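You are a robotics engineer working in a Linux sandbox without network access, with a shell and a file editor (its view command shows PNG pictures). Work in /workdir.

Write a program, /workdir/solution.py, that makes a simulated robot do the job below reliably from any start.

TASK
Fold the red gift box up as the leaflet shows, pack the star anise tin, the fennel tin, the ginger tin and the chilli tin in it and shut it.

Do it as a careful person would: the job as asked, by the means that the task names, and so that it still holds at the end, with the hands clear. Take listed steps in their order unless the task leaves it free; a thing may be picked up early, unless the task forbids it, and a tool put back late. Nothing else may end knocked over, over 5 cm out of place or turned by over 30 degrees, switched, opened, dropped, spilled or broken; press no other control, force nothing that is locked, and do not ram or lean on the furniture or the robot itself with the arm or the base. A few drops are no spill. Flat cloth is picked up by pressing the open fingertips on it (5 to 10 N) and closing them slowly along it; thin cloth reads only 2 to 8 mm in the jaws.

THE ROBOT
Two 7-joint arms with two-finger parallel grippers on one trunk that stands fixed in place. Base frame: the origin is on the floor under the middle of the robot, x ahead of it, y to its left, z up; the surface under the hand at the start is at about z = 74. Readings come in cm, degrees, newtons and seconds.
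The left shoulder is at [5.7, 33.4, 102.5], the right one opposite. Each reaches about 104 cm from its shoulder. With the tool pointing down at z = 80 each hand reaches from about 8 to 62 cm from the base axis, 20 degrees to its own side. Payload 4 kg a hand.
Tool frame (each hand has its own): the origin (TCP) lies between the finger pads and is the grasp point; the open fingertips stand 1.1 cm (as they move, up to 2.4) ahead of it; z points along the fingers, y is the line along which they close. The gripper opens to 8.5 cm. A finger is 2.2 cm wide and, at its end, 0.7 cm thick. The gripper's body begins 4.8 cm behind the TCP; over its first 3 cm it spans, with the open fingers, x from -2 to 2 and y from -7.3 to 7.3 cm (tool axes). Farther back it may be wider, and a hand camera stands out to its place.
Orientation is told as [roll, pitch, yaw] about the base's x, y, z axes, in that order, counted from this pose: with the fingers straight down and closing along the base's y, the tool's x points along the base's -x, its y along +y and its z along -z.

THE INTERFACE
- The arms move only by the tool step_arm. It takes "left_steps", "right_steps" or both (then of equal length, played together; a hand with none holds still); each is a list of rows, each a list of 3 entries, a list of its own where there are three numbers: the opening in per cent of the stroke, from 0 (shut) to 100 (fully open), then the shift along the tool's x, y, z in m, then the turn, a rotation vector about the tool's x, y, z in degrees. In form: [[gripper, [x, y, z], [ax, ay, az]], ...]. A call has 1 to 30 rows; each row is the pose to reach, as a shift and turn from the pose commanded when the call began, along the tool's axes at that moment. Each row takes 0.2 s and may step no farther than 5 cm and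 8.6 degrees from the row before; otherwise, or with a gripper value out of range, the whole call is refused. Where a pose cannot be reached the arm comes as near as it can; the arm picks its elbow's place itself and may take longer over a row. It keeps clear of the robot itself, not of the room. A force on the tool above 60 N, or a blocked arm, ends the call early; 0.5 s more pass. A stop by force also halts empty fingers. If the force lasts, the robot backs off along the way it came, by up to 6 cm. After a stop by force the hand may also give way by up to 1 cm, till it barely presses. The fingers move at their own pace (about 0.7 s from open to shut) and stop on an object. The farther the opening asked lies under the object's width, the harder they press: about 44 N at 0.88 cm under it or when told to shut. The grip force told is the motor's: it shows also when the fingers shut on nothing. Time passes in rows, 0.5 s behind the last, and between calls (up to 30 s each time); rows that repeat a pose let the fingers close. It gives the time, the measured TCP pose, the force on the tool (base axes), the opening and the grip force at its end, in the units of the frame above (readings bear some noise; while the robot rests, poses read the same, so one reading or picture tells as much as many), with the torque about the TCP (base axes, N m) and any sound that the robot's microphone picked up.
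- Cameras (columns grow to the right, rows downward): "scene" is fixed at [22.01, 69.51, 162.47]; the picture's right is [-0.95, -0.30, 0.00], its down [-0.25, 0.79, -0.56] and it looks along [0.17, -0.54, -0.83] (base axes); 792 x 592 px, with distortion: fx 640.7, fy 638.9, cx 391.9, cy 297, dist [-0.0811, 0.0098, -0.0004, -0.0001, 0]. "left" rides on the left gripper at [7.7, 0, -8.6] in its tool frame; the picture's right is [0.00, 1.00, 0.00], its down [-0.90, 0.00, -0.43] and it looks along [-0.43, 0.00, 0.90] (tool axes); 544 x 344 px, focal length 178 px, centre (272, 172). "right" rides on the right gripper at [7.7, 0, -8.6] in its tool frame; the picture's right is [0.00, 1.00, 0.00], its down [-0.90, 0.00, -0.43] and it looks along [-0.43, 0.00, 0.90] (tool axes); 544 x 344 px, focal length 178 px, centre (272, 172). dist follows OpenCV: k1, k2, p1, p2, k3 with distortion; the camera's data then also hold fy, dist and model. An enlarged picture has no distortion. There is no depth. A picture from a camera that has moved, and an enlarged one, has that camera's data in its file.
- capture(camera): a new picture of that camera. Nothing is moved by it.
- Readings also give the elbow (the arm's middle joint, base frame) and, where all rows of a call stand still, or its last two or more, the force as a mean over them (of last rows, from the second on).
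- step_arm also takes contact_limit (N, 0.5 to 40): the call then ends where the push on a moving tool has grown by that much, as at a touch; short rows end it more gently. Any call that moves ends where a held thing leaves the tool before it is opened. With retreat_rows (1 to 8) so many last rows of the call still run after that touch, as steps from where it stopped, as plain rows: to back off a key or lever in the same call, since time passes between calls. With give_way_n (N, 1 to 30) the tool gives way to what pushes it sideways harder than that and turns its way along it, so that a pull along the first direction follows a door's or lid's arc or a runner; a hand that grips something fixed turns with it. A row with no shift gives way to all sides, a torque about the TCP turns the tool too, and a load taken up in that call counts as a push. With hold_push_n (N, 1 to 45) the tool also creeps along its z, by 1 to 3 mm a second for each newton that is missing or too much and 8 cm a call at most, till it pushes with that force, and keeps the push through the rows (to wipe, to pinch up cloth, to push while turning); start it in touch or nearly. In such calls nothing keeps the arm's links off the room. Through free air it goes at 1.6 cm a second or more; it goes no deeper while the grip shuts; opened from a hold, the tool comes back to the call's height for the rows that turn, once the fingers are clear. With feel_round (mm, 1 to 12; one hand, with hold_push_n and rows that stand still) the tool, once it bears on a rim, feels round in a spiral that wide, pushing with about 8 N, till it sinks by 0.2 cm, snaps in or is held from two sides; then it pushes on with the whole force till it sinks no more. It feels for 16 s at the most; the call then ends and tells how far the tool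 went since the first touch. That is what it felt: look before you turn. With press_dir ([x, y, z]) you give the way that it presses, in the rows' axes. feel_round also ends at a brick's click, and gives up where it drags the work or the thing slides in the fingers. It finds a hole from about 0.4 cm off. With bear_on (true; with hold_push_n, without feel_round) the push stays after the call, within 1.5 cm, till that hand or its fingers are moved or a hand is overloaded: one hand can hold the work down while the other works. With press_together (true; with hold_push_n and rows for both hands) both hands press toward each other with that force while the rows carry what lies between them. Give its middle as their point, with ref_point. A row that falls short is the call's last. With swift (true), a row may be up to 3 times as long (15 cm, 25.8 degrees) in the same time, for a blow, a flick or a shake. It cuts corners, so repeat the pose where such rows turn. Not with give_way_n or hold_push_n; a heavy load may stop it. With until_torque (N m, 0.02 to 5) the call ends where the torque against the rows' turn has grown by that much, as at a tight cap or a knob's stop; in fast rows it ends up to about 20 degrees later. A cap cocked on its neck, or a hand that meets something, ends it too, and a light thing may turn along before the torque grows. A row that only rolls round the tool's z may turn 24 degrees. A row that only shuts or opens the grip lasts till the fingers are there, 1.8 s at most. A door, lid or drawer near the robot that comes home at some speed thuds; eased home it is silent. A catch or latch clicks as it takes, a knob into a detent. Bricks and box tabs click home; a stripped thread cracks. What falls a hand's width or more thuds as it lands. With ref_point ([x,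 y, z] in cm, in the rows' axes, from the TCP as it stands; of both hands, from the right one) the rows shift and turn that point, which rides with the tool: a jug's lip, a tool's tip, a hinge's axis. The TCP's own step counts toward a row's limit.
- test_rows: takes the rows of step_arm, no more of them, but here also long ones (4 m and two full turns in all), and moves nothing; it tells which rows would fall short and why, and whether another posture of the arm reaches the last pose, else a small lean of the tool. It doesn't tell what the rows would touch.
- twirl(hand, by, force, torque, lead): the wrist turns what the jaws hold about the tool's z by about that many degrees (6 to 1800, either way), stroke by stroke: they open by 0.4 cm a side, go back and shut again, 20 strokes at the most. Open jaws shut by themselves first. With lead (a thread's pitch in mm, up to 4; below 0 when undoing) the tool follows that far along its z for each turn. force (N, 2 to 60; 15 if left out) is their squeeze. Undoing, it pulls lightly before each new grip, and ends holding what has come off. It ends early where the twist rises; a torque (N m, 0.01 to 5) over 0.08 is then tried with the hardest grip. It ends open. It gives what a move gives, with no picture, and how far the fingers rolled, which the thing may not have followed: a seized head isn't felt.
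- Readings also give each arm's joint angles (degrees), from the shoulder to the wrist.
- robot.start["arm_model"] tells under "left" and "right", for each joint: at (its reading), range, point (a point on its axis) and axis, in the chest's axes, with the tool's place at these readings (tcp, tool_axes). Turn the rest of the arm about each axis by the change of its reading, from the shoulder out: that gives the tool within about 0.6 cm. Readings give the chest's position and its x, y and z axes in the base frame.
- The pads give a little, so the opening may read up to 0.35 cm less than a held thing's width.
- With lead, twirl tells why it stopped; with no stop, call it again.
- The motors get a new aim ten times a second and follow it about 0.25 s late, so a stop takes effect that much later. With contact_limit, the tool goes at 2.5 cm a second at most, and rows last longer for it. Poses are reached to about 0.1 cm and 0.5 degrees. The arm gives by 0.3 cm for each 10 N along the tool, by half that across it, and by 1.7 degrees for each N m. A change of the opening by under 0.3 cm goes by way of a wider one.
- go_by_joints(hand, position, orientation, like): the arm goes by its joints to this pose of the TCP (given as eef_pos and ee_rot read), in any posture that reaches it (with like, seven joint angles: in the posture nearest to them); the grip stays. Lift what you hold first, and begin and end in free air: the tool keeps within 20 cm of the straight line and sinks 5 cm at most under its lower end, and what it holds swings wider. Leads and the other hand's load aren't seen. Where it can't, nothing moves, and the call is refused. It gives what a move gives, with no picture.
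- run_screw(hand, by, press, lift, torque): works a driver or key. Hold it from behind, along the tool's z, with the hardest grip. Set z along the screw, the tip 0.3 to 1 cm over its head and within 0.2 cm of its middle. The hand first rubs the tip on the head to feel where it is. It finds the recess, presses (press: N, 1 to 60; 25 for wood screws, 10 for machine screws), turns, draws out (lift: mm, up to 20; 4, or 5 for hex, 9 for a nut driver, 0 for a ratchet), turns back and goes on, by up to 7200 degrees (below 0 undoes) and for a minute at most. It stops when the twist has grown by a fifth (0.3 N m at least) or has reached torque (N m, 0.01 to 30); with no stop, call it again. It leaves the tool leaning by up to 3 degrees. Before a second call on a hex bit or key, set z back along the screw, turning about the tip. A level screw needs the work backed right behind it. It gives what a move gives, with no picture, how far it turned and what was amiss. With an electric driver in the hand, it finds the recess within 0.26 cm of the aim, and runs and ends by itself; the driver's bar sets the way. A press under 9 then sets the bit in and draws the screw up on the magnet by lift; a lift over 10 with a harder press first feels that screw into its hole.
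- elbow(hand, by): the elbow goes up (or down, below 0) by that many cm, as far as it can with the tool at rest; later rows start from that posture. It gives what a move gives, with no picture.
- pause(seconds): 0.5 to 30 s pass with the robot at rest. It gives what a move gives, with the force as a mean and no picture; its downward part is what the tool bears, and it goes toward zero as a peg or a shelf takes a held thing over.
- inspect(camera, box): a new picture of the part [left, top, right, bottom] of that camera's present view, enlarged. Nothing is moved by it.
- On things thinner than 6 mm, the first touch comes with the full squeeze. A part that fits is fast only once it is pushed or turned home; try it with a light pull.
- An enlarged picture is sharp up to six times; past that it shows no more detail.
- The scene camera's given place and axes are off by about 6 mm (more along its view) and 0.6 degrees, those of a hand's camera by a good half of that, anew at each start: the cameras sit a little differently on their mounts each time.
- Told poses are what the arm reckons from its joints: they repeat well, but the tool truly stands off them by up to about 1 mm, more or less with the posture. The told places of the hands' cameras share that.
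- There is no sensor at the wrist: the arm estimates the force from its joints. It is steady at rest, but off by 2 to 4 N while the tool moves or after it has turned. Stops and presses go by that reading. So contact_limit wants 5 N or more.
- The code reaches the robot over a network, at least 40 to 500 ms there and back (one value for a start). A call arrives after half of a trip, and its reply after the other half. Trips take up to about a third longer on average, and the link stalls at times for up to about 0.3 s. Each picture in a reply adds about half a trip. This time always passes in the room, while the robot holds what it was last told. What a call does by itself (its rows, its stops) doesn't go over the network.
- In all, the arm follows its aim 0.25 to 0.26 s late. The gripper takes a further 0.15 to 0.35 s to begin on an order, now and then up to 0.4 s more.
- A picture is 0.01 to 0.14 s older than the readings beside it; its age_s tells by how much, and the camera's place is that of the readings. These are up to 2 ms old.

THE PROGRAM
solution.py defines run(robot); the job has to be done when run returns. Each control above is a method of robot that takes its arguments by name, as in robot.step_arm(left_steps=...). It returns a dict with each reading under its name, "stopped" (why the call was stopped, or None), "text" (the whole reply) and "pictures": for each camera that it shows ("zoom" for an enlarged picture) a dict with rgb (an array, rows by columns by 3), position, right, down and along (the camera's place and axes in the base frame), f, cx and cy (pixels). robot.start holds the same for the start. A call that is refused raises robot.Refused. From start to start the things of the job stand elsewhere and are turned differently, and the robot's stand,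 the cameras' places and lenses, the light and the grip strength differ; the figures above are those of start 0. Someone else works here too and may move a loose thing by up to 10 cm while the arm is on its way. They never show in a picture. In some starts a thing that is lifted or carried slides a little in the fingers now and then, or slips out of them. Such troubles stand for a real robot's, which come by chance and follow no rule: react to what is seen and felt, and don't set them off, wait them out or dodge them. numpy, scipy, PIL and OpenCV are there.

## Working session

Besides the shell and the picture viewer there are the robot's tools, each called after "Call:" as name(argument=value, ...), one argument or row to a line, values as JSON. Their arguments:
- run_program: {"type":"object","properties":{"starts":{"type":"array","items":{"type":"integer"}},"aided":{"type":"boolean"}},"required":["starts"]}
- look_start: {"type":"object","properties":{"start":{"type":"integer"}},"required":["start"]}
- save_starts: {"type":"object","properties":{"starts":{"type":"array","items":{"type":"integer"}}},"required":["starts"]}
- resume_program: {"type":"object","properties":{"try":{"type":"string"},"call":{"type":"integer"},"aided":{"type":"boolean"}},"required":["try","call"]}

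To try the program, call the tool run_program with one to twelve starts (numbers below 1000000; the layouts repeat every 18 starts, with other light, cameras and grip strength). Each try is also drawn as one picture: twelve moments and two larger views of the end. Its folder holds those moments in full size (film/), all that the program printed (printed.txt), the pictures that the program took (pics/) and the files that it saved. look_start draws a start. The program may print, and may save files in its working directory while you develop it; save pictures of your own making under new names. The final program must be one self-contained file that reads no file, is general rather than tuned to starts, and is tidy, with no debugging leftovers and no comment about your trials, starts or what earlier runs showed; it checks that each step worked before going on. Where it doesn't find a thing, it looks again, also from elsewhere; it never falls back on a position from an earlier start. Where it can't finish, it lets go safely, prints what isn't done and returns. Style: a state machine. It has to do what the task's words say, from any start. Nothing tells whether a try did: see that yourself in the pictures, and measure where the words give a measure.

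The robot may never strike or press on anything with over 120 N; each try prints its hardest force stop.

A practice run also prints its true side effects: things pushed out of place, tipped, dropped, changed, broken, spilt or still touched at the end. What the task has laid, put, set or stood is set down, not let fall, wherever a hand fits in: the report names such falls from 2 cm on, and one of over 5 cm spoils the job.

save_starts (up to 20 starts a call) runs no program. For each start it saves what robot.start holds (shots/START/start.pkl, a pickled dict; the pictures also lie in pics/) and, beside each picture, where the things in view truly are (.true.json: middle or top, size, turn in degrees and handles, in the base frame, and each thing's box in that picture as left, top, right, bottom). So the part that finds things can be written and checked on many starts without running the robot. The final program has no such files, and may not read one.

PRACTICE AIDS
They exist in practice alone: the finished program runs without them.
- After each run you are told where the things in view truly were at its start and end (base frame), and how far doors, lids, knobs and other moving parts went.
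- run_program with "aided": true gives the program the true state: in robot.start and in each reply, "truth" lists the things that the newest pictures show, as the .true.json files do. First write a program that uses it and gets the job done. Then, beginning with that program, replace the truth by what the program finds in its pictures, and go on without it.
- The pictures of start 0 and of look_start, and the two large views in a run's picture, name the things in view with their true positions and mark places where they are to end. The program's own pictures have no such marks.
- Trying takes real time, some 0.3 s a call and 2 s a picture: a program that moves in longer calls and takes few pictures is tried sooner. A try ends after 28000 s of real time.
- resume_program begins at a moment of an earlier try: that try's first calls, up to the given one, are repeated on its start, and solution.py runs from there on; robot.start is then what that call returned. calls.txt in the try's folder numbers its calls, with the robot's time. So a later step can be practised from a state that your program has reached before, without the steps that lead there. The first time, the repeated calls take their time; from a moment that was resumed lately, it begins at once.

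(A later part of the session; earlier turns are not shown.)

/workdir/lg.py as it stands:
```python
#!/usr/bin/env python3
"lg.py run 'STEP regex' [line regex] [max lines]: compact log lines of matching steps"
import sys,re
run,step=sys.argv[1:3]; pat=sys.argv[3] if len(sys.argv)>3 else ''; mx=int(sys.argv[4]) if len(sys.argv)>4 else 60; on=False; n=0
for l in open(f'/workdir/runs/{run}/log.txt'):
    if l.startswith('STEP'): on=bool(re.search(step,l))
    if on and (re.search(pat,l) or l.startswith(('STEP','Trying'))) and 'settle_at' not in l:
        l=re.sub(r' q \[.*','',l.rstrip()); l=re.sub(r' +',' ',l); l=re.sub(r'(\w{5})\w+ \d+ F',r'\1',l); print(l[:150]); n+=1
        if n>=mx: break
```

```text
truly, at the end (base frame, cm): red gift box middle [43.9, 16.2, 74.1], turned -90.0 degrees; red gift box right wall top middle [43.9, 6.2, 80.2], turned to 91.5 degrees (shut 90.0, open 0.0); red gift box left wall top middle [43.9, 26.2, 80.2], turned to 91.7 degrees (shut 90.0, open 0.0); red gift box right front ear middle [40.2, 6.2, 77.3], turned to 89.5 degrees (shut 90.0, open 0.0); red gift box right outer wall middle [43.9, 5.8, 77.2], turned to 89.5 degrees (shut 90.0, open 0.0); red gift box right lid wing middle [43.9, 7.1, 77.8], turned to 91.9 degrees (shut 90.0, open 0.0); red gift box left front ear middle [40.3, 26.2, 77.3], turned to 89.5 degrees (shut 90.0, open 0.0); red gift box left lid wing middle [43.9, 25.3, 77.8], turned to 91.0 degrees (shut 90.0, open 0.0); red gift box left outer wall middle [43.9, 26.5, 77.2], turned to 89.6 degrees (shut 90.0, open 0.0); red gift box left inner wall middle [43.9, 25.8, 77.2], turned to 87.6 degrees (shut 90.0, open 0.0); red gift box lid middle [43.9, 16.2, 80.0], turned to 91.0 degrees (shut 90.0, open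 0.0); red gift box front wall middle [37.5, 16.2, 77.2], turned to 86.0 degrees (shut 90.0, open 0.0); red gift box tuck flap middle [38.0, 16.2, 77.1], turned to 88.5 degrees (shut 90.0, open 0.0); red gift box back wall middle [50.0, 16.2, 77.2], turned to 91.2 degrees (shut 90.0, open 0.0); spice tray middle [32.1, -22.7, 74.6], turned 100.0 degrees; red t-shirt middle [63.8, -33.3, 78.8], its own corners (two of the hem, then the upper outer ends) [[73.2, -32.4, 74.7], [62.8, -35.2, 74.6], [71.9, -20.3, 75.6], [70.7, -39.2, 74.5]], the middle of its top edge [52.8, -30.0, 74.9], 12% lying open
truly, parts that move: red gift box front wall turns from 90 (shut) to 0 (open) degrees: 0 at the start, 0 to 161.2 on the way, 86 at the end; red gift box left front ear turns from 90 (shut) to 0 (open) degrees: -0 at the start, -74.1 to 156.8 on the way, 89.5 at the end; red gift box right front ear turns from 90 (shut) to 0 (open) degrees: -0 at the start, -74.1 to 151.2 on the way, 89.5 at the end; red gift box left outer wall turns from 90 (shut) to 0 (open) degrees: 0 at the start, -0.1 to 90.4 on the way, 89.6 at the end; red gift box right outer wall turns from 90 (shut) to 0 (open) degrees: 0 at the start, -0.1 to 91.4 on the way, 89.5 at the end; red gift box back wall turns from 90 (shut) to 0 (open) degrees: -0 at the start, -0.1 to 91.2 on the way, 91.2 at the end; red gift box left wall top turns from 90 (shut) to 0 (open) degrees: 0 at the start, -0.8 to 99.1 on the way, 91.7 at the end; red gift box lid turns from 90 (shut) to 0 (open) degrees: 0 at the start, -40.4 to 91 on the way, 91 at the end
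The box is folded, packed and shut.

start 12: the program ran to its end; ended at 339 s after 123 calls; force stops 0; side effects: none; picture: runs/060_start12/film.png
truly, at the start (base frame, cm): red gift box middle [50.1, 19.1, 74.1], turned 13.0 degrees; star anise tin middle [41.0, -17.6, 76.0], turned -33.0 degrees; red gift box inside top [50.0, 19.5, 74.3], turned 13.0 degrees; fennel tin middle [33.2, -17.2, 76.0], turned -8.0 degrees; ginger tin middle [40.5, -25.4, 76.0], turned 17.0 degrees; chilli tin middle [32.7, -24.9, 76.0], turned 42.0 degrees; red gift box front wall middle [52.1, 10.2, 74.1], turned to 0.0 degrees (shut 90.0, open 0.0); red gift box back wall middle [48.0, 28.1, 74.1], turned to -0.0 degrees (shut 90.0, open 0.0); red t-shirt middle [68.8, -23.3, 78.8], its own corners (two of the hem, then the upper outer ends) [[78.2, -22.4, 74.7], [67.8, -25.2, 74.6], [76.9, -10.3, 75.6], [75.7, -29.2, 74.5]], the middle of its top edge [57.8, -20.0, 74.9], 12% lying open; red gift box right outer wall middle [63.1, 22.1, 74.1], turned to 0.0 degrees (shut 90.0, open 0.0); red gift box right front ear middle [64.5, 13.2, 74.1], turned to -0.0 degrees (shut 90.0, open 0.0); red gift box left outer wall middle [37.0, 16.1, 74.1], turned to 0.0 degrees (shut 90.0, open 0.0); spice tray middle [36.8, -21.3, 74.6], turned -3.0 degrees; red gift box left front ear middle [39.7, 7.4, 74.1], turned to -0.0 degrees (shut 90.0, open 0.0); red gift box right wall top middle [66.4, 22.9, 74.1], turned to 0.0 degrees (shut 90.0, open 0.0); red gift box right back ear middle [60.4, 30.8, 74.1], turned to 0.0 degrees (shut 90.0, open 0.0)
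truly, at the end (base frame, cm): red gift box middle [50.1, 19.2, 74.2], turned 13.0 degrees; star anise tin middle [41.0, -17.6, 76.0], turned -33.0 degrees; red gift box inside top [50.0, 19.5, 74.3], turned 13.0 degrees; fennel tin middle [33.2, -17.2, 76.0], turned -8.0 degrees; ginger tin middle [40.5, -25.4, 76.0], turned 17.0 degrees; chilli tin middle [32.7, -24.9, 76.0], turned 42.0 degrees; red gift box lid middle [46.0, 36.9, 74.2], turned to -0.0 degrees (shut 90.0, open 0.0); red gift box tuck flap middle [44.1, 45.4, 74.2], turned to -0.0 degrees (shut 90.0, open 0.0); red gift box left lid wing middle [34.8, 34.5, 74.2], turned to 0.0 degrees (shut 90.0, open 0.0); red gift box back wall middle [48.1, 28.1, 74.2], turned to 0.0 degrees (shut 90.0, open 0.0); red gift box left front ear middle [39.7, 7.5, 74.6], turned to -0.0 degrees (shut 90.0, open 0.0); red gift box right lid wing middle [57.2, 39.6, 74.2], turned to 0.0 degrees (shut 90.0, open 0.0); red gift box front wall middle [52.2, 10.3, 74.6], turned to 8.7 degrees (shut 90.0, open 0.0); red gift box left back ear middle [35.7, 25.1, 74.2], turned to 0.0 degrees (shut 90.0, open 0.0); red gift box right back ear middle [60.5, 30.9, 74.2], turned to 0.0 degrees (shut 90.0, open 0.0); red gift box left outer wall middle [37.1, 16.2, 74.2], turned to 0.0 degrees (shut 90.0, open 0.0)
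truly, parts that move: red gift box front wall turns from 90 (shut) to 0 (open) degrees: 0 at the start, 0 to 8.7 on the way, 8.7 at the end; red gift box back wall turns from 90 (shut) to 0 (open) degrees: -0 at the start, -0 to -0 on the way, 0 at the end; red gift box right outer wall turns from 90 (shut) to 0 (open) degrees: 0 at the start, 0 to 0 on the way, 0 at the end; red gift box right front ear turns from 90 (shut) to 0 (open) degrees: -0 at the start, -0 to -0 on the way, -0 at the end; red gift box left outer wall turns from 90 (shut) to 0 (open) degrees: 0 at the start, 0 to 0 on the way, 0 at the end; red gift box left front ear turns from 90 (shut) to 0 (open) degrees: -0 at the start, -0 to -0 on the way, -0 at the end; red gift box right wall top turns from 90 (shut) to 0 (open) degrees: 0 at the start, 0 to 0 on the way, -0 at the end; red gift box right back ear turns from 90 (shut) to 0 (open) degrees: 0 at the start, 0 to 0 on the way, 0 at the end
Giving up: could not lift the front wall. Not done: lift the front wall; crease the front wall; slide the box to x 40, y 28; lift a back ear; raise th

start 13: the program ran to its end; ended at 295 s after 119 calls; force stops 1, the hardest at 60 N; side effects: none; picture: runs/060_start13/film.png
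truly, at the start (base frame, cm): red gift box middle [39.1, 8.7, 74.1], turned -106.0 degrees; star anise tin middle [43.8, -35.4, 76.0], turned -126.0 degrees; red gift box inside top [39.5, 8.6, 74.3], turned -106.0 degrees; fennel tin middle [44.6, -27.6, 76.0], turned -101.0 degrees; ginger tin middle [36.0, -34.6, 76.0], turned -76.0 degrees; chilli tin middle [36.8, -26.8, 76.0], turned -51.0 degrees; red gift box right outer wall middle [35.4, -4.2, 74.1], turned to 0.0 degrees (shut 90.0, open 0.0); red gift box right wall top middle [34.5, -7.4, 74.1], turned to 0.0 degrees (shut 90.0, open 0.0); red gift box right back ear middle [44.3, -6.0, 74.1], turned to 0.0 degrees (shut 90.0, open 0.0); red gift box right front ear middle [26.9, -1.0, 74.1], turned to -0.0 degrees (shut 90.0, open 0.0); red gift box back wall middle [48.0, 6.2, 74.1], turned to -0.0 degrees (shut 90.0, open 0.0); red gift box right inner wall middle [33.6, -10.6, 74.1], turned to 0.0 degrees (shut 90.0, open 0.0); red gift box front wall middle [30.3, 11.2, 74.1], turned to 0.0 degrees (shut 90.0, open 0.0); spice tray middle [40.3, -31.1, 74.6], turned -96.0 degrees; red gift box right lid wing middle [53.6, -7.3, 74.1], turned to 0.0 degrees (shut 90.0, open 0.0); red t-shirt middle [68.8, -38.3, 78.8], its own corners (two of the hem, then the upper outer ends) [[78.2, -37.4, 74.7], [67.8, -40.2, 74.6], [76.9, -25.3, 75.6], [75.7, -44.2, 74.5]], the middle of its top edge [57.8, -35.0, 74.9], 12% lying open
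truly, at the end (base frame, cm): red gift box middle [40.4, 7.8, 74.1], turned -103.0 degrees; star anise tin middle [43.8, -35.4, 76.0], turned -126.0 degrees; red gift box inside top [40.8, 7.8, 74.3], turned -103.0 degrees; fennel tin middle [44.6, -27.6, 76.0], turned -101.0 degrees; ginger tin middle [36.0, -34.6, 76.0], turned -76.0 degrees; chilli tin middle [36.8, -26.8, 76.0], turned -51.0 degrees; red gift box left front ear middle [34.5, 22.3, 74.2], turned to 0.0 degrees (shut 90.0, open 0.0); red gift box left inner wall middle [45.0, 27.4, 74.2], turned to -0.0 degrees (shut 90.0, open 0.0); red gift box left wall top middle [44.2, 24.2, 74.2], turned to -0.0 degrees (shut 90.0, open 0.0); red gift box left outer wall middle [43.4, 20.9, 74.2], turned to 0.6 degrees (shut 90.0, open 0.0); red gift box right inner wall middle [35.8, -11.7, 74.2], turned to -0.0 degrees (shut 90.0, open 0.0); red gift box right wall top middle [36.5, -8.5, 74.2], turned to -0.0 degrees (shut 90.0, open 0.0); red gift box right outer wall middle [37.3, -5.2, 74.2], turned to 0.0 degrees (shut 90.0, open 0.0); red gift box right back ear middle [46.3, -6.6, 74.2], turned to 0.0 degrees (shut 90.0, open 0.0); red gift box right front ear middle [28.6, -2.5, 74.2], turned to 0.0 degrees (shut 90.0, open 0.0); red gift box left back ear middle [52.1, 18.2, 74.2], turned to 0.0 degrees (shut 90.0, open 0.0)
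truly, parts that move: red gift box right outer wall turns from 90 (shut) to 0 (open) degrees: 0 at the start, 0 to 0.1 on the way, 0 at the end; red gift box right wall top turns from 90 (shut) to 0 (open) degrees: 0 at the start, 0 to 0 on the way, -0 at the end; red gift box right back ear turns from 90 (shut) to 0 (open) degrees: 0 at the start, 0 to 0 on the way, 0 at the end; red gift box right front ear turns from 90 (shut) to 0 (open) degrees: -0 at the start, -0 to -0 on the way, 0 at the end; red gift box back wall turns from 90 (shut) to 0 (open) degrees: -0 at the start, -0 to 0.1 on the way, 0.1 at the end; red gift box right inner wall turns from 90 (shut) to 0 (open) degrees: 0 at the start, 0 to 0 on the way, -0 at the end; red gift box front wall turns from 90 (shut) to 0 (open) degrees: 0 at the start, 0 to 0.1 on the way, 0 at the end; red gift box right lid wing turns from 90 (shut) to 0 (open) degrees: 0 at the start, 0 to 0 on the way, 0 at the end
Trying to lift the front wall: stopped in row 3 (left hand): the force on the tool passed its limit at 60 N (the readings are from after the stop); th
Giving up: could not lift the front wall. Not done: lift the front wall; crease the front wall; slide the box to x 38, y 28; lift a back ear; raise th

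start 14: the program ran to its end; ended at 458 s after 131 calls; force stops 0; side effects: none; picture: runs/060_start14/film.png
truly, at the start (base frame, cm): red gift box middle [34.9, 22.2, 74.1], turned -102.0 degrees; star anise tin middle [44.7, -19.1, 76.0], turned -94.0 degrees; red gift box inside top [35.3, 22.1, 74.3], turned -102.0 degrees; fennel tin middle [41.3, -12.1, 76.0], turned -69.0 degrees; ginger tin middle [37.7, -22.5, 76.0], turned -44.0 degrees; chilli tin middle [34.3, -15.5, 76.0], turned -19.0 degrees; red gift box lid middle [52.7, 18.5, 74.1], turned to -0.0 degrees (shut 90.0, open 0.0); spice tray middle [39.5, -17.3, 74.6], turned -64.0 degrees; red gift box back wall middle [43.9, 20.3, 74.1], turned to -0.0 degrees (shut 90.0, open 0.0); red gift box tuck flap middle [61.2, 16.7, 74.1], turned to -0.0 degrees (shut 90.0, open 0.0); red gift box right lid wing middle [50.5, 7.2, 74.1], turned to 0.0 degrees (shut 90.0, open 0.0); red gift box left lid wing middle [55.2, 29.7, 74.1], turned to 0.0 degrees (shut 90.0, open 0.0); red gift box right back ear middle [41.1, 7.9, 74.1], turned to 0.0 degrees (shut 90.0, open 0.0); red t-shirt middle [68.8, -33.3, 78.8], its own corners (two of the hem, then the upper outer ends) [[78.2, -32.4, 74.7], [67.8, -35.2, 74.6], [76.9, -20.3, 75.6], [75.7, -39.2, 74.5]], the middle of its top edge [57.8, -30.0, 74.9], 12% lying open; red gift box left back ear middle [46.4, 32.8, 74.1], turned to 0.0 degrees (shut 90.0, open 0.0); red gift box right outer wall middle [32.1, 9.1, 74.1], turned to 0.0 degrees (shut 90.0, open 0.0)
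truly, at the end (base frame, cm): red gift box middle [35.0, 22.1, 74.2], turned -102.0 degrees; star anise tin middle [44.7, -19.1, 76.0], turned -94.0 degrees; red gift box inside top [35.4, 22.1, 74.3], turned -102.0 degrees; fennel tin middle [41.3, -12.1, 76.0], turned -69.0 degrees; ginger tin middle [37.7, -22.5, 76.0], turned -44.0 degrees; chilli tin middle [34.3, -15.5, 76.0], turned -19.0 degrees; red gift box left front ear middle [29.7, 36.3, 76.3], turned to -0.0 degrees (shut 90.0, open 0.0); red gift box left inner wall middle [39.2, 41.8, 74.2], turned to 0.0 degrees (shut 90.0, open 0.0); red gift box left wall top middle [38.5, 38.6, 74.2], turned to -0.0 degrees (shut 90.0, open 0.0); red gift box left outer wall middle [37.8, 35.3, 74.2], turned to 0.0 degrees (shut 90.0, open 0.0); red gift box right wall top middle [31.5, 5.7, 74.2], turned to -0.0 degrees (shut 90.0, open 0.0); red gift box right inner wall middle [30.8, 2.5, 74.2], turned to -0.0 degrees (shut 90.0, open 0.0); red gift box right back ear middle [41.3, 7.8, 74.2], turned to 0.2 degrees (shut 90.0, open 0.0); red gift box right outer wall middle [32.2, 9.0, 74.2], turned to 0.0 degrees (shut 90.0, open 0.0); red gift box right front ear middle [24.4, 11.4, 76.3], turned to 0.0 degrees (shut 90.0, open 0.0); red gift box left back ear middle [46.5, 32.7, 74.2], turned to 0.2 degrees (shut 90.0, open 0.0)
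truly, parts that move: red gift box lid turns from 90 (shut) to 0 (open) degrees: -0 at the start, -0 to 0.1 on the way, 0 at the end; red gift box back wall turns from 90 (shut) to 0 (open) degrees: -0 at the start, -0 to 0.1 on the way, -0 at the end; red gift box tuck flap turns from 90 (shut) to 0 (open) degrees: -0 at the start, -0 to -0 on the way, -0 at the end; red gift box right lid wing turns from 90 (shut) to 0 (open) degrees: 0 at the start, 0 to 0.2 on the way, 0.2 at the end; red gift box left lid wing turns from 90 (shut) to 0 (open) degrees: 0 at the start, 0 to 0.3 on the way, 0.3 at the end; red gift box right back ear turns from 90 (shut) to 0 (open) degrees: 0 at the start, 0 to 0.2 on the way, 0.2 at the end; red gift box left back ear turns from 90 (shut) to 0 (open) degrees: 0 at the start, 0 to 0.2 on the way, 0.2 at the end; red gift box right outer wall turns from 90 (shut) to 0 (open) degrees: 0 at the start, 0 to 0.1 on the way, 0 at the end
Giving up: could not crease the front wall. Not done: crease the front wall; slide the box to x 34, y 28; lift a back ear; raise the back wall; slide

start 15: the program ran to its end; ended at 318 s after 118 calls; force stops 0; side effects: none; picture: runs/060_start15/film.png
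truly, at the start (base frame, cm): red gift box middle [44.1, 18.1, 74.1], turned -76.0 degrees; star anise tin middle [44.7, -22.9, 76.0], turned -9.0 degrees; red gift box inside top [44.5, 18.2, 74.3], turned -76.0 degrees; fennel tin middle [37.4, -25.7, 76.0], turned 16.0 degrees; ginger tin middle [47.5, -30.2, 76.0], turned 41.0 degrees; chilli tin middle [40.2, -33.0, 76.0], turned 66.0 degrees; red gift box right outer wall middle [47.4, 5.1, 74.1], turned to 0.0 degrees (shut 90.0, open 0.0); red gift box right wall top middle [48.3, 1.8, 74.1], turned to 0.0 degrees (shut 90.0, open 0.0); red gift box right front ear middle [38.5, 3.5, 74.1], turned to -0.0 degrees (shut 90.0, open 0.0); red gift box right inner wall middle [49.1, -1.4, 74.1], turned to 0.0 degrees (shut 90.0, open 0.0); red gift box right back ear middle [56.0, 8.0, 74.1], turned to 0.0 degrees (shut 90.0, open 0.0); spice tray middle [42.4, -28.0, 74.6], turned 21.0 degrees; red gift box front wall middle [35.2, 15.8, 74.1], turned to 0.0 degrees (shut 90.0, open 0.0); red gift box back wall middle [53.0, 20.4, 74.1], turned to -0.0 degrees (shut 90.0, open 0.0); red gift box right lid wing middle [64.7, 11.5, 74.1], turned to 0.0 degrees (shut 90.0, open 0.0); red t-shirt middle [73.8, -38.2, 78.8], its own corners (two of the hem, then the upper outer ends) [[83.2, -37.4, 74.7], [72.8, -40.1, 74.6], [81.9, -25.3, 75.6], [80.7, -44.2, 74.5]], the middle of its top edge [62.8, -35.0, 74.9], 12% lying open
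truly, at the end (base frame, cm): red gift box middle [44.9, 18.1, 74.1], turned -77.0 degrees; star anise tin middle [44.7, -22.9, 76.0], turned -9.0 degrees; red gift box inside top [45.3, 18.2, 74.3], turned -77.0 degrees; fennel tin middle [37.4, -25.7, 76.0], turned 16.0 degrees; ginger tin middle [47.5, -30.2, 76.0], turned 41.0 degrees; chilli tin middle [40.2, -33.0, 76.0], turned 66.0 degrees; red gift box left inner wall middle [40.3, 37.7, 74.2], turned to -0.0 degrees (shut 90.0, open 0.0); red gift box left wall top middle [41.1, 34.4, 74.2], turned to -0.0 degrees (shut 90.0, open 0.0); red gift box left outer wall middle [41.8, 31.1, 74.2], turned to 0.0 degrees (shut 90.0, open 0.0); red gift box left back ear middle [50.8, 32.6, 74.2], turned to 0.1 degrees (shut 90.0, open 0.0); red gift box right front ear middle [39.0, 3.6, 74.4], turned to -0.0 degrees (shut 90.0, open 0.0); red gift box left front ear middle [33.2, 28.4, 74.4], turned to -0.0 degrees (shut 90.0, open 0.0); red gift box right wall top middle [48.8, 1.7, 74.2], turned to -0.0 degrees (shut 90.0, open 0.0); red gift box right inner wall middle [49.5, -1.5, 74.2], turned to -0.0 degrees (shut 90.0, open 0.0); red gift box right outer wall middle [48.0, 5.0, 74.2], turned to 0.2 degrees (shut 90.0, open 0.0); red gift box left lid wing middle [60.2, 33.4, 74.2], turned to -0.0 degrees (shut 90.0, open 0.0)
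truly, parts that move: red gift box right outer wall turns from 90 (shut) to 0 (open) degrees: 0 at the start, 0 to 0.2 on the way, 0.2 at the end; red gift box right wall top turns from 90 (shut) to 0 (open) degrees: 0 at the start, 0 to 0 on the way, -0 at the end; red gift box right front ear turns from 90 (shut) to 0 (open) degrees: -0 at the start, -0 to -0 on the way, -0 at the end; red gift box right inner wall turns from 90 (shut) to 0 (open) degrees: 0 at the start, 0 to 0 on the way, -0 at the end; red gift box right back ear turns from 90 (shut) to 0 (open) degrees: 0 at the start, 0 to 0 on the way, 0 at the end; red gift box front wall turns from 90 (shut) to 0 (open) degrees: 0 at the start, 0 to 5.5 on the way, 5.5 at the end; red gift box back wall turns from 90 (shut) to 0 (open) degrees: -0 at the start, -0 to 0.1 on the way, 0 at the end; red gift box right lid wing turns from 90 (shut) to 0 (open) degrees: 0 at the start, 0 to 0 on the way, 0 at the end
Giving up: could not lift the front wall. Not done: lift the front wall; crease the front wall; slide the box to x 40, y 28; lift a back ear; raise th

start 16: the program ran to its end; ended at 466 s after 136 calls; force stops 0; side effects: none; picture: runs/060_start16/film.png
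truly, at the start (base frame, cm): red gift box middle [36.0, 17.2, 74.1], turned -112.0 degrees; star anise tin middle [36.9, -26.8, 76.0], turned -125.0 degrees; red gift box inside top [36.3, 17.0, 74.3], turned -112.0 degrees; fennel tin middle [37.6, -19.1, 76.0], turned -100.0 degrees; ginger tin middle [29.2, -26.2, 76.0], turned -75.0 degrees; chilli tin middle [29.8, -18.4, 76.0], turned -50.0 degrees; red t-shirt middle [63.8, -33.2, 78.8], its own corners (two of the hem, then the upper outer ends) [[73.2, -32.4, 74.7], [62.8, -35.1, 74.6], [71.9, -20.3, 75.6], [70.7, -39.2, 74.5]], the middle of its top edge [52.8, -30.0, 74.9], 12% lying open; spice tray middle [33.4, -22.6, 74.6], turned -95.0 degrees; red gift box back wall middle [44.5, 13.7, 74.1], turned to -0.0 degrees (shut 90.0, open 0.0); red gift box lid middle [52.9, 10.3, 74.1], turned to 0.0 degrees (shut 90.0, open 0.0); washing tub middle [74.0, -31.0, 78.2], turned -90.0 degrees; red gift box right back ear middle [39.6, 2.0, 74.1], turned to 0.0 degrees (shut 90.0, open 0.0); red gift box left back ear middle [49.2, 25.6, 74.1], turned to 0.0 degrees (shut 90.0, open 0.0); red gift box right lid wing middle [48.7, -0.3, 74.1], turned to 0.0 degrees (shut 90.0, open 0.0); red gift box left lid wing middle [57.3, 20.9, 74.1], turned to 0.0 degrees (shut 90.0, open 0.0); red gift box right outer wall middle [30.9, 4.8, 74.1], turned to 0.0 degrees (shut 90.0, open 0.0)
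truly, at the end (base frame, cm): red gift box middle [36.3, 17.0, 74.2], turned -112.0 degrees; star anise tin middle [36.9, -26.8, 76.0], turned -125.0 degrees; red gift box inside top [36.7, 16.9, 74.3], turned -112.0 degrees; fennel tin middle [37.6, -19.1, 76.0], turned -100.0 degrees; ginger tin middle [29.2, -26.2, 76.0], turned -75.0 degrees; chilli tin middle [29.8, -18.4, 76.0], turned -50.0 degrees; red gift box left front ear middle [33.5, 31.9, 76.2], turned to -0.0 degrees (shut 90.0, open 0.0); red gift box left wall top middle [42.6, 32.6, 74.2], turned to -0.0 degrees (shut 90.0, open 0.0); red gift box left inner wall middle [43.9, 35.7, 74.2], turned to -0.0 degrees (shut 90.0, open 0.0); red gift box left outer wall middle [41.4, 29.5, 74.2], turned to 0.0 degrees (shut 90.0, open 0.0); red gift box right back ear middle [40.0, 1.8, 74.2], turned to 0.2 degrees (shut 90.0, open 0.0); red gift box right wall top middle [30.1, 1.5, 74.2], turned to -0.0 degrees (shut 90.0, open 0.0); red gift box right inner wall middle [28.8, -1.6, 74.2], turned to -0.0 degrees (shut 90.0, open 0.0); red gift box right outer wall middle [31.3, 4.6, 74.2], turned to 0.0 degrees (shut 90.0, open 0.0); red gift box front wall middle [28.6, 20.1, 76.3], turned to 44.5 degrees (shut 90.0, open 0.0); red gift box right front ear middle [23.9, 8.3, 76.2], turned to 0.0 degrees (shut 90.0, open 0.0)
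truly, parts that move: red gift box back wall turns from 90 (shut) to 0 (open) degrees: -0 at the start, -0 to -0 on the way, -0 at the end; red gift box lid turns from 90 (shut) to 0 (open) degrees: 0 at the start, 0 to 0.1 on the way, 0.1 at the end; red gift box right back ear turns from 90 (shut) to 0 (open) degrees: 0 at the start, 0 to 0.2 on the way, 0.2 at the end; red gift box left back ear turns from 90 (shut) to 0 (open) degrees: 0 at the start, 0 to 0.2 on the way, 0.2 at the end; red gift box right lid wing turns from 90 (shut) to 0 (open) degrees: 0 at the start, 0 to 0.3 on the way, 0.3 at the end; red gift box left lid wing turns from 90 (shut) to 0 (open) degrees: 0 at the start, 0 to 0.3 on the way, 0.3 at the end; red gift box right outer wall turns from 90 (shut) to 0 (open) degrees: 0 at the start, 0 to 0.1 on the way, 0 at the end; red gift box left outer wall turns from 90 (shut) to 0 (open) degrees: 0 at the start, 0 to 0.1 on the way, 0 at the end
Giving up: could not crease the front wall. Not done: crease the front wall; slide the box to x 34, y 28; lift a back ear; raise the back wall; slide

start 17: the program ran to its end; ended at 1189 s after 449 calls; force stops 0; side effects: none; picture: runs/060_start17/film.png
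truly, at the start (base frame, cm): red gift box middle [37.4, 14.2, 74.1], turned -114.0 degrees; star anise tin middle [39.3, -26.7, 76.0], turned 7.0 degrees; red gift box inside top [37.7, 14.1, 74.3], turned -114.0 degrees; fennel tin middle [33.0, -31.4, 76.0], turned 32.0 degrees; ginger tin middle [43.9, -32.9, 76.0], turned 57.0 degrees; chilli tin middle [37.7, -37.6, 76.0], turned 82.0 degrees; red gift box back wall middle [45.8, 10.5, 74.1], turned to -0.0 degrees (shut 90.0, open 0.0); red gift box right back ear middle [40.6, -1.1, 74.1], turned to 0.0 degrees (shut 90.0, open 0.0); red gift box lid middle [54.1, 6.9, 74.1], turned to 0.0 degrees (shut 90.0, open 0.0); red gift box right lid wing middle [49.6, -3.6, 74.1], turned to 0.0 degrees (shut 90.0, open 0.0); red gift box right outer wall middle [32.0, 2.0, 74.1], turned to 0.0 degrees (shut 90.0, open 0.0); red gift box right wall top middle [30.6, -1.1, 74.1], turned to 0.0 degrees (shut 90.0, open 0.0); red gift box tuck flap middle [62.0, 3.4, 74.1], turned to -0.0 degrees (shut 90.0, open 0.0); red gift box left lid wing middle [58.8, 17.4, 74.1], turned to 0.0 degrees (shut 90.0, open 0.0); red gift box left back ear middle [50.8, 22.3, 74.1], turned to 0.0 degrees (shut 90.0, open 0.0); red gift box right inner wall middle [29.3, -4.2, 74.1], turned to 0.0 degrees (shut 90.0, open 0.0)
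truly, at the end (base frame, cm): red gift box middle [44.1, 16.2, 74.1], turned -90.0 degrees; red gift box right wall top middle [44.1, 6.2, 80.2], turned to 91.0 degrees (shut 90.0, open 0.0); red gift box left wall top middle [44.1, 26.3, 80.2], turned to 92.2 degrees (shut 90.0, open 0.0); red gift box right lid wing middle [44.1, 7.1, 77.8], turned to 90.3 degrees (shut 90.0, open 0.0); red gift box right front ear middle [40.5, 6.2, 77.2], turned to 89.5 degrees (shut 90.0, open 0.0); red gift box right outer wall middle [44.1, 5.9, 77.2], turned to 89.5 degrees (shut 90.0, open 0.0); red gift box right inner wall middle [44.1, 6.6, 77.2], turned to 88.3 degrees (shut 90.0, open 0.0); red gift box left lid wing middle [44.0, 25.5, 77.8], turned to 89.3 degrees (shut 90.0, open 0.0); red gift box left front ear middle [40.5, 26.3, 77.2], turned to 89.5 degrees (shut 90.0, open 0.0); red gift box left outer wall middle [44.1, 26.6, 77.2], turned to 89.6 degrees (shut 90.0, open 0.0); red gift box left inner wall middle [44.1, 25.9, 77.2], turned to 87.2 degrees (shut 90.0, open 0.0); red gift box lid middle [44.1, 16.2, 80.1], turned to 90.3 degrees (shut 90.0, open 0.0); red gift box tuck flap middle [38.2, 16.2, 77.2], turned to 89.2 degrees (shut 90.0, open 0.0); red gift box front wall middle [37.8, 16.2, 77.2], turned to 87.2 degrees (shut 90.0, open 0.0); red gift box back wall middle [50.2, 16.3, 77.2], turned to 91.2 degrees (shut 90.0, open 0.0); spice tray middle [38.5, -32.1, 74.6], turned 37.0 degrees
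truly, parts that move: red gift box back wall turns from 90 (shut) to 0 (open) degrees: -0 at the start, -0.1 to 91.2 on the way, 91.2 at the end; red gift box right back ear turns from 90 (shut) to 0 (open) degrees: 0 at the start, -6.5 to 154.3 on the way, 89.6 at the end; red gift box lid turns from 90 (shut) to 0 (open) degrees: 0 at the start, -39.6 to 90.3 on the way, 90.3 at the end; red gift box right lid wing turns from 90 (shut) to 0 (open) degrees: 0 at the start, -0.7 to 164.9 on the way, 90.3 at the end; red gift box right outer wall turns from 90 (shut) to 0 (open) degrees: 0 at the start, 0 to 90.5 on the way, 89.5 at the end; red gift box right wall top turns from 90 (shut) to 0 (open) degrees: 0 at the start, -0.7 to 98.1 on the way, 91 at the end; red gift box tuck flap turns from 90 (shut) to 0 (open) degrees: -0 at the start, -0.6 to 108.4 on the way, 89.2 at the end; red gift box left lid wing turns from 90 (shut) to 0 (open) degrees: 0 at the start, 0 to 164.4 on the way, 89.3 at the end
Trying to pack the fennel tin: row 1 steps farther than a row can; nothing moved
The box is folded, packed and shut.
```

```bash
cd /workdir; for s in 0 3 14; do echo == $s; ./lg.py 060_start$s 'FRONT' '' 26; done
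```

```text
== 0
STEP FRONT_EDGE call 26 t 77.1
 . 27 s l appro [0 1 4] w 0.0 35.5 x=38.5 y=24.1 yaw=-105.2 
 . 28 s l appro [-1 2 3] w 0.0 35.5 x=38.5 y=24.1 yaw=-105.2 
 . 29 s r appro [-1 1 -1] w 0.0 35.0 x=38.5 y=24.1 yaw=-105.2 
 . 30 s r appro [ 0 -1 0] w 0.0 35.5 x=38.5 y=24.1 yaw=-105.2 
 approach 32 share 0.64 miss 122/95089 err [-0.12 0.08 -0.08] |
 . 33 s l hold 1005 F [0 2 4] w 0.0 35.1 x=38.5 y=24.1 yaw=-105.2 
 . 34 s l press 455 F [-7 6 37] w 0.0 33.5 x=38.5 y=24.1 yaw=-105.2 
 . 35 s r meet_ [1 0 0] w 0.0 35.1 x=38.5 y=24.1 yaw=-105.2 
 . 36 s r meet_ [-5 0 2] w 0.0 33.9 x=38.5 y=24.1 yaw=-105.2 
 . 37 s r meet_ [-10 2 2] w 0.0 34.2 x=38.5 y=24.1 yaw=-105.2 
 . 38 s r meet_ [-11 3 1] w 0.0 33.8 x=38.7 y=24.0 yaw=-105.2 
 . 39 s r meet_ [-13 3 1] w 0.0 34.2 x=38.8 y=24.0 yaw=-105.2 
 . 40 s r lift_ [-13 2 5] w 0.0 33.9 F=38 x=38.9 y=23.9 yaw=-105.2 
 . 41 s r lift_ [-2 -4 16] w 0.0 33.4 F=97 x=38.9 y=23.9 yaw=-105.2 
 . 42 s r lift_ [0 0 0] w 0.0 35.2 F=46 x=38.9 y=23.9 yaw=-105.2 
 . 43 s l lift_ [2 3 1] w 0.0 35.3 F=46 x=38.9 y=24.0 yaw=-105.5 
 finish 50 share 0.75 miss 137/84958 err [-0.18 0.06 0.07] | F=46 x=38.9 y=24.0 yaw=-105.5
STEP FRONT_WALL call 50 t 141.1
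 . 51 s l appro [0 2 3] w 0.0 35.4 F=46 x=38.9 y=24.0 yaw=-105.5 
 . 52 s r appro [0 0 1] w 0.0 34.9 F=46 x=38.9 y=24.0 yaw=-105.5 
 approach 54 share 0.65 miss 218/89354 err [-0.11 0.12 -0.29] |
 . 55 s l hold 1005 F [0 2 2] w 0.0 35.6 F=46 x=38.9 y=24.0 yaw=-105.5 
 . 56 s l press 455 F [-5 5 33] w 0.0 33.4 F=46 x=38.9 y=24.0 yaw=-105.5 
 . 57 s r creas [0 1 0] w 0.0 35.3 F=46 x=38.9 y=23.9 yaw=-105.5 
 . 58 s r creas [-2 -2 7] w 0.0 33.7 F=46 x=38.9 y=23.9 yaw=-105.5 
== 3
STEP FRONT_EDGE call 28 t 85.4
 . 29 s r appro [ 3 -1 0] w 0.0 31.7 x=47.7 y=26.7 yaw=34.8 
 . 30 s r appro [ 2 0 -1] w 0.0 31.2 x=47.7 y=26.7 yaw=34.8 
 . 31 s l appro [-5 2 1] w 0.0 31.2 x=47.7 y=26.7 yaw=34.8 
 . 32 s l appro [-4 1 -1] w 0.0 31.5 x=47.7 y=26.7 yaw=34.8 
 approach 34 share 0.64 miss 325/95741 err [-0.07 -0.09 0.33] |
 . 35 s r hold 1005 F [ 3 -1 -1] w 0.0 31.4 x=47.7 y=26.7 yaw=34.8 
 . 36 s r press 455 F [ -4 -10 26] w 0.0 29.5 x=47.7 y=26.8 yaw=34.8 
 . 37 s l meet_ [-6 2 0] w 0.0 31.3 x=47.8 y=26.8 yaw=34.8 
 . 38 s l meet_ [ 1 -2 2] w 0.0 28.5 x=47.8 y=26.9 yaw=34.8 
 . 39 s l meet_ [ 2 -5 -1] w 0.0 28.2 x=47.8 y=27.0 yaw=34.8 
 . 40 s l meet_ [ 5 -7 -2] w 0.0 29.0 x=47.7 y=27.2 yaw=34.0 
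 . 41 s l meet_ [ 6 -11 -2] w 0.0 28.7 x=47.7 y=27.4 yaw=34.0 
 . 42 s l lift_ [ 6 -11 7] w 0.0 28.7 F=38 x=47.7 y=27.4 yaw=33.5 
 . 43 s l lift_ [-2 -2 1] w 0.0 28.7 F=94 x=47.7 y=27.4 yaw=33.5 
 . 44 s l lift_ [-3 0 1] w 0.0 31.1 F=47 x=47.7 y=27.4 yaw=33.5 
 . 45 s r lift_ [ 4 1 -1] w 0.0 30.9 F=47 x=47.7 y=27.0 yaw=34.0 
 finish 51 share 0.79 miss 169/147147 err [-0.02 0.06 -0.06] | F=47 x=47.7 y=27.0 yaw=34.0
 finish 51 share 0.79 miss 169/147032 err [-0.02 0.06 -0.06] | F=47 x=47.7 y=27.0 yaw=34.0
STEP FRONT_WALL call 51 t 155.8
 . 52 s r appro [ 5 2 -1] w 0.0 31.0 F=47 x=47.7 y=27.0 yaw=34.0 
 . 53 s l appro [-4 3 -1] w 0.0 31.1 F=47 x=47.7 y=27.0 yaw=34.0 
 . 54 s l appro [-3 0 -1] w 0.0 31.4 F=47 x=47.7 y=27.0 yaw=34.0 
 approach 56 share 0.62 miss 223/86335 err [-0.03 -0.02 -0. ] |
 . 57 s r hold 1005 F [4 1 2] w 0.0 31.5 F=47 x=47.7 y=27.0 yaw=34.0 
 . 58 s r press 455 F [ 0 -6 22] w 0.0 29.2 F=47 x=47.8 y=27.1 yaw=34.0 
== 14
STEP FRONT_EDGE call 26 t 81.5
 . 27 s l appro [0 0 2] w 0.0 29.0 x=34.9 y=22.2 yaw=-102.1 
 . 28 s r appro [-1 0 1] w 0.0 25.2 x=34.9 y=22.2 yaw=-102.1 
 . 29 s r appro [-1 -1 -1] w 0.0 25.4 x=34.9 y=22.2 yaw=-102.1 
 approach 31 share 0.46 miss 696/93742 err [-0.13 -0.01 0.67] |
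 . 32 s l hold 1005 F [1 0 6] w 0.0 28.0 x=34.9 y=22.2 yaw=-102.1 
 . 33 s l press 455 F [-5 4 36] w 0.0 24.7 x=34.9 y=22.2 yaw=-102.1 
 . 34 s r meet_ [0 0 0] w 0.0 25.4 x=34.9 y=22.2 yaw=-102.1 
 . 35 s r meet_ [-6 1 0] w 0.0 25.0 x=34.9 y=22.2 yaw=-102.1 
 . 36 s r meet_ [-10 1 0] w 0.0 24.4 x=34.9 y=22.2 yaw=-102.1 
 . 37 s r meet_ [-12 2 1] w 0.0 24.5 x=35.1 y=22.1 yaw=-102.1 
 . 38 s r meet_ [-14 2 2] w 0.0 25.1 x=35.2 y=22.1 yaw=-102.1 
 . 39 s r lift_ [-14 0 5] w 0.0 24.5 F=39 x=35.2 y=22.1 yaw=-101.5 
 . 40 s r lift_ [-4 1 1] w 0.0 24.4 F=97 x=35.2 y=22.1 yaw=-101.5 
 . 41 s r lift_ [ 0 -1 0] w 0.0 25.0 F=49 x=35.2 y=22.1 yaw=-101.5 
 . 42 s l lift_ [ 0 -1 4] w 0.0 28.0 F=49 x=35.1 y=22.1 yaw=-102.1 
 finish 46 share 0.83 miss 127/95426 err [0.04 0.22 0.26] | x=35.1 y=22.1 yaw=-102.1
STEP FRONT_WALL call 46 t 137.4
 . 47 s l appro [-1 2 3] w 0.0 28.3 F=49 x=35.1 y=22.1 yaw=-102.1 
 . 48 s l appro [-1 0 3] w 0.0 28.3 F=49 x=35.1 y=22.1 yaw=-102.1 
 . 49 s r appro [1 1 0] w 0.0 25.1 F=49 x=35.1 y=22.1 yaw=-102.1 
 approach 51 share 0.55 miss 1677/92182 err [ 0.07 -0.02 0.45] |
 . 52 s l hold 1005 F [0 1 4] w 0.0 28.3 F=49 x=35.1 y=22.1 yaw=-102.1 
 . 53 s l press 455 F [-2 3 34] w 0.0 25.3 F=49 x=35.1 y=22.1 yaw=-102.1 
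 . 54 s r creas [0 0 2] w 0.0 25.0 F=49 x=35.1 y=22.1 yaw=-102.1 
 . 55 s r creas [-1 -2 10] w 0.0 25.2 F=49 x=35.1 y=22.1 yaw=-102.1 
```

```bash
cd /workdir && grep -n "def raise_front_wall" -A42 /tmp/src059/5_steps.py; grep -n "def meet_edge" -A16 /tmp/src059/5_steps.py
```

```text
50:    def raise_front_wall(self):
51-        """One hand holds the base; the other lifts the wall by its edge and bends it over."""
52-        box, hands = self.box, self.hands
53-
54-        def plan(hand, u, toward):
55-            wall = wall_flap("front", u)
56-            bend = []
57-            for angle in span(56, 178, 7):
58-                lean = np.interp(angle, (50, 100), (0, 20))
59-                tip = wall.point(angle, 5) + swing(-V, -UP, lean) * HALF_FINGER
60-                bend.append(box.pose(tip, leaning(-V, lean, -V)))
61-            hover = over_edge(box, wall, WALL, -V)
62-            holder = box.pose(np.array([u + 2 * toward, 3.5, 0.7]), leaning(toward * U, 45, V))
63-            rating = self.ease({hand: [hover, bend[-1]], OTHER[hand]: [holder]}) - 0.3 * u * toward
64-            return rating, hand, wall, hover, bend, holder
65-
66-        _, hand, wall, hover, bend, holder = max(
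67-            (plan(*choice) for choice in product(HANDS, (-3.5, 3.5), (-1, 1))), key=first_item)
68-        self.approach((OTHER[hand], holder.shifted(UP * 5)), (hand, hover))
69-        self.expected = {"front": 85, "left front ear": -35, "right front ear": -35}
70-        self.hold(OTHER[hand], holder, 42)
71-        squeeze = self.meet_edge(hand, wall, WALL, -V, 0.3, force=18)
72-        hands.move(hand, *edge_lift(box, wall, WALL, squeeze, -V, span(3, 50, 4)))
73-        hands.move(hand, *bend, step=0.7, rest=2)
74-        self.robot.pause(seconds=15)
75-        hands.move(hand, *bend[::-1], bend[0].shifted(UP * 7), step=1.5)
76-        hands.move(OTHER[hand], holder.shifted(UP * 10))
77-
78-    def slide(self, x, y):
79-        """Pinch the front wall and slide the box to a place where it faces the robot."""
80-        box, hands = self.box, self.hands
81-        goal = {"x": x, "y": y, "yaw": box["yaw"] + wrap(FACING - box["yaw"])}
82-
83-        def footprint(stage):
84-            dots = stage.dots()
85-            return dots[dots[:, 2] < TABLE + 1]
86-
87-        # On the way the card keeps off the far and the right side, where other things stand.
88-        ends = np.vstack([footprint(box), footprint(box.but(goal))])
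89-        far = max(self.far_limit, footprint(box.but(goal))[:, 0].max())
90-        stages = [box]
91-        for share in np.linspace(0, 1, 13):
92-            stage = box.but({name: box[name] + share * (goal[name] - box[name]) for name in goal})
35:    def meet_edge(self, hand, flap, length, camera, squeeze, force=0):
36-        """Come down beside a flat flap and press on its edge; gives the squeeze it took."""
37-        def at(squeeze):
38-            return edge_lift(self.box, flap, length, squeeze, camera, [0])[0]
39-
40-        self.hands.move(hand, at(-0.8).shifted(UP * 0.7), step=2)
41-        self.hands.move(hand, at(-0.7), at(squeeze), step=0.3, rest=2)
42-        while force and squeeze < 1.5:
43-            missing = force - self.hands.force(hand) @ self.box.axes @ flap.flat
44-            if missing < 2:
45-                break
46-            squeeze += min(0.5, 0.045 * missing)
47-            self.hands.move(hand, at(squeeze), step=0.2, rest=2)
48-        return squeeze
49-
50-    def raise_front_wall(self):
51-        """One hand holds the base; the other lifts the wall by its edge and bends it over."""
```

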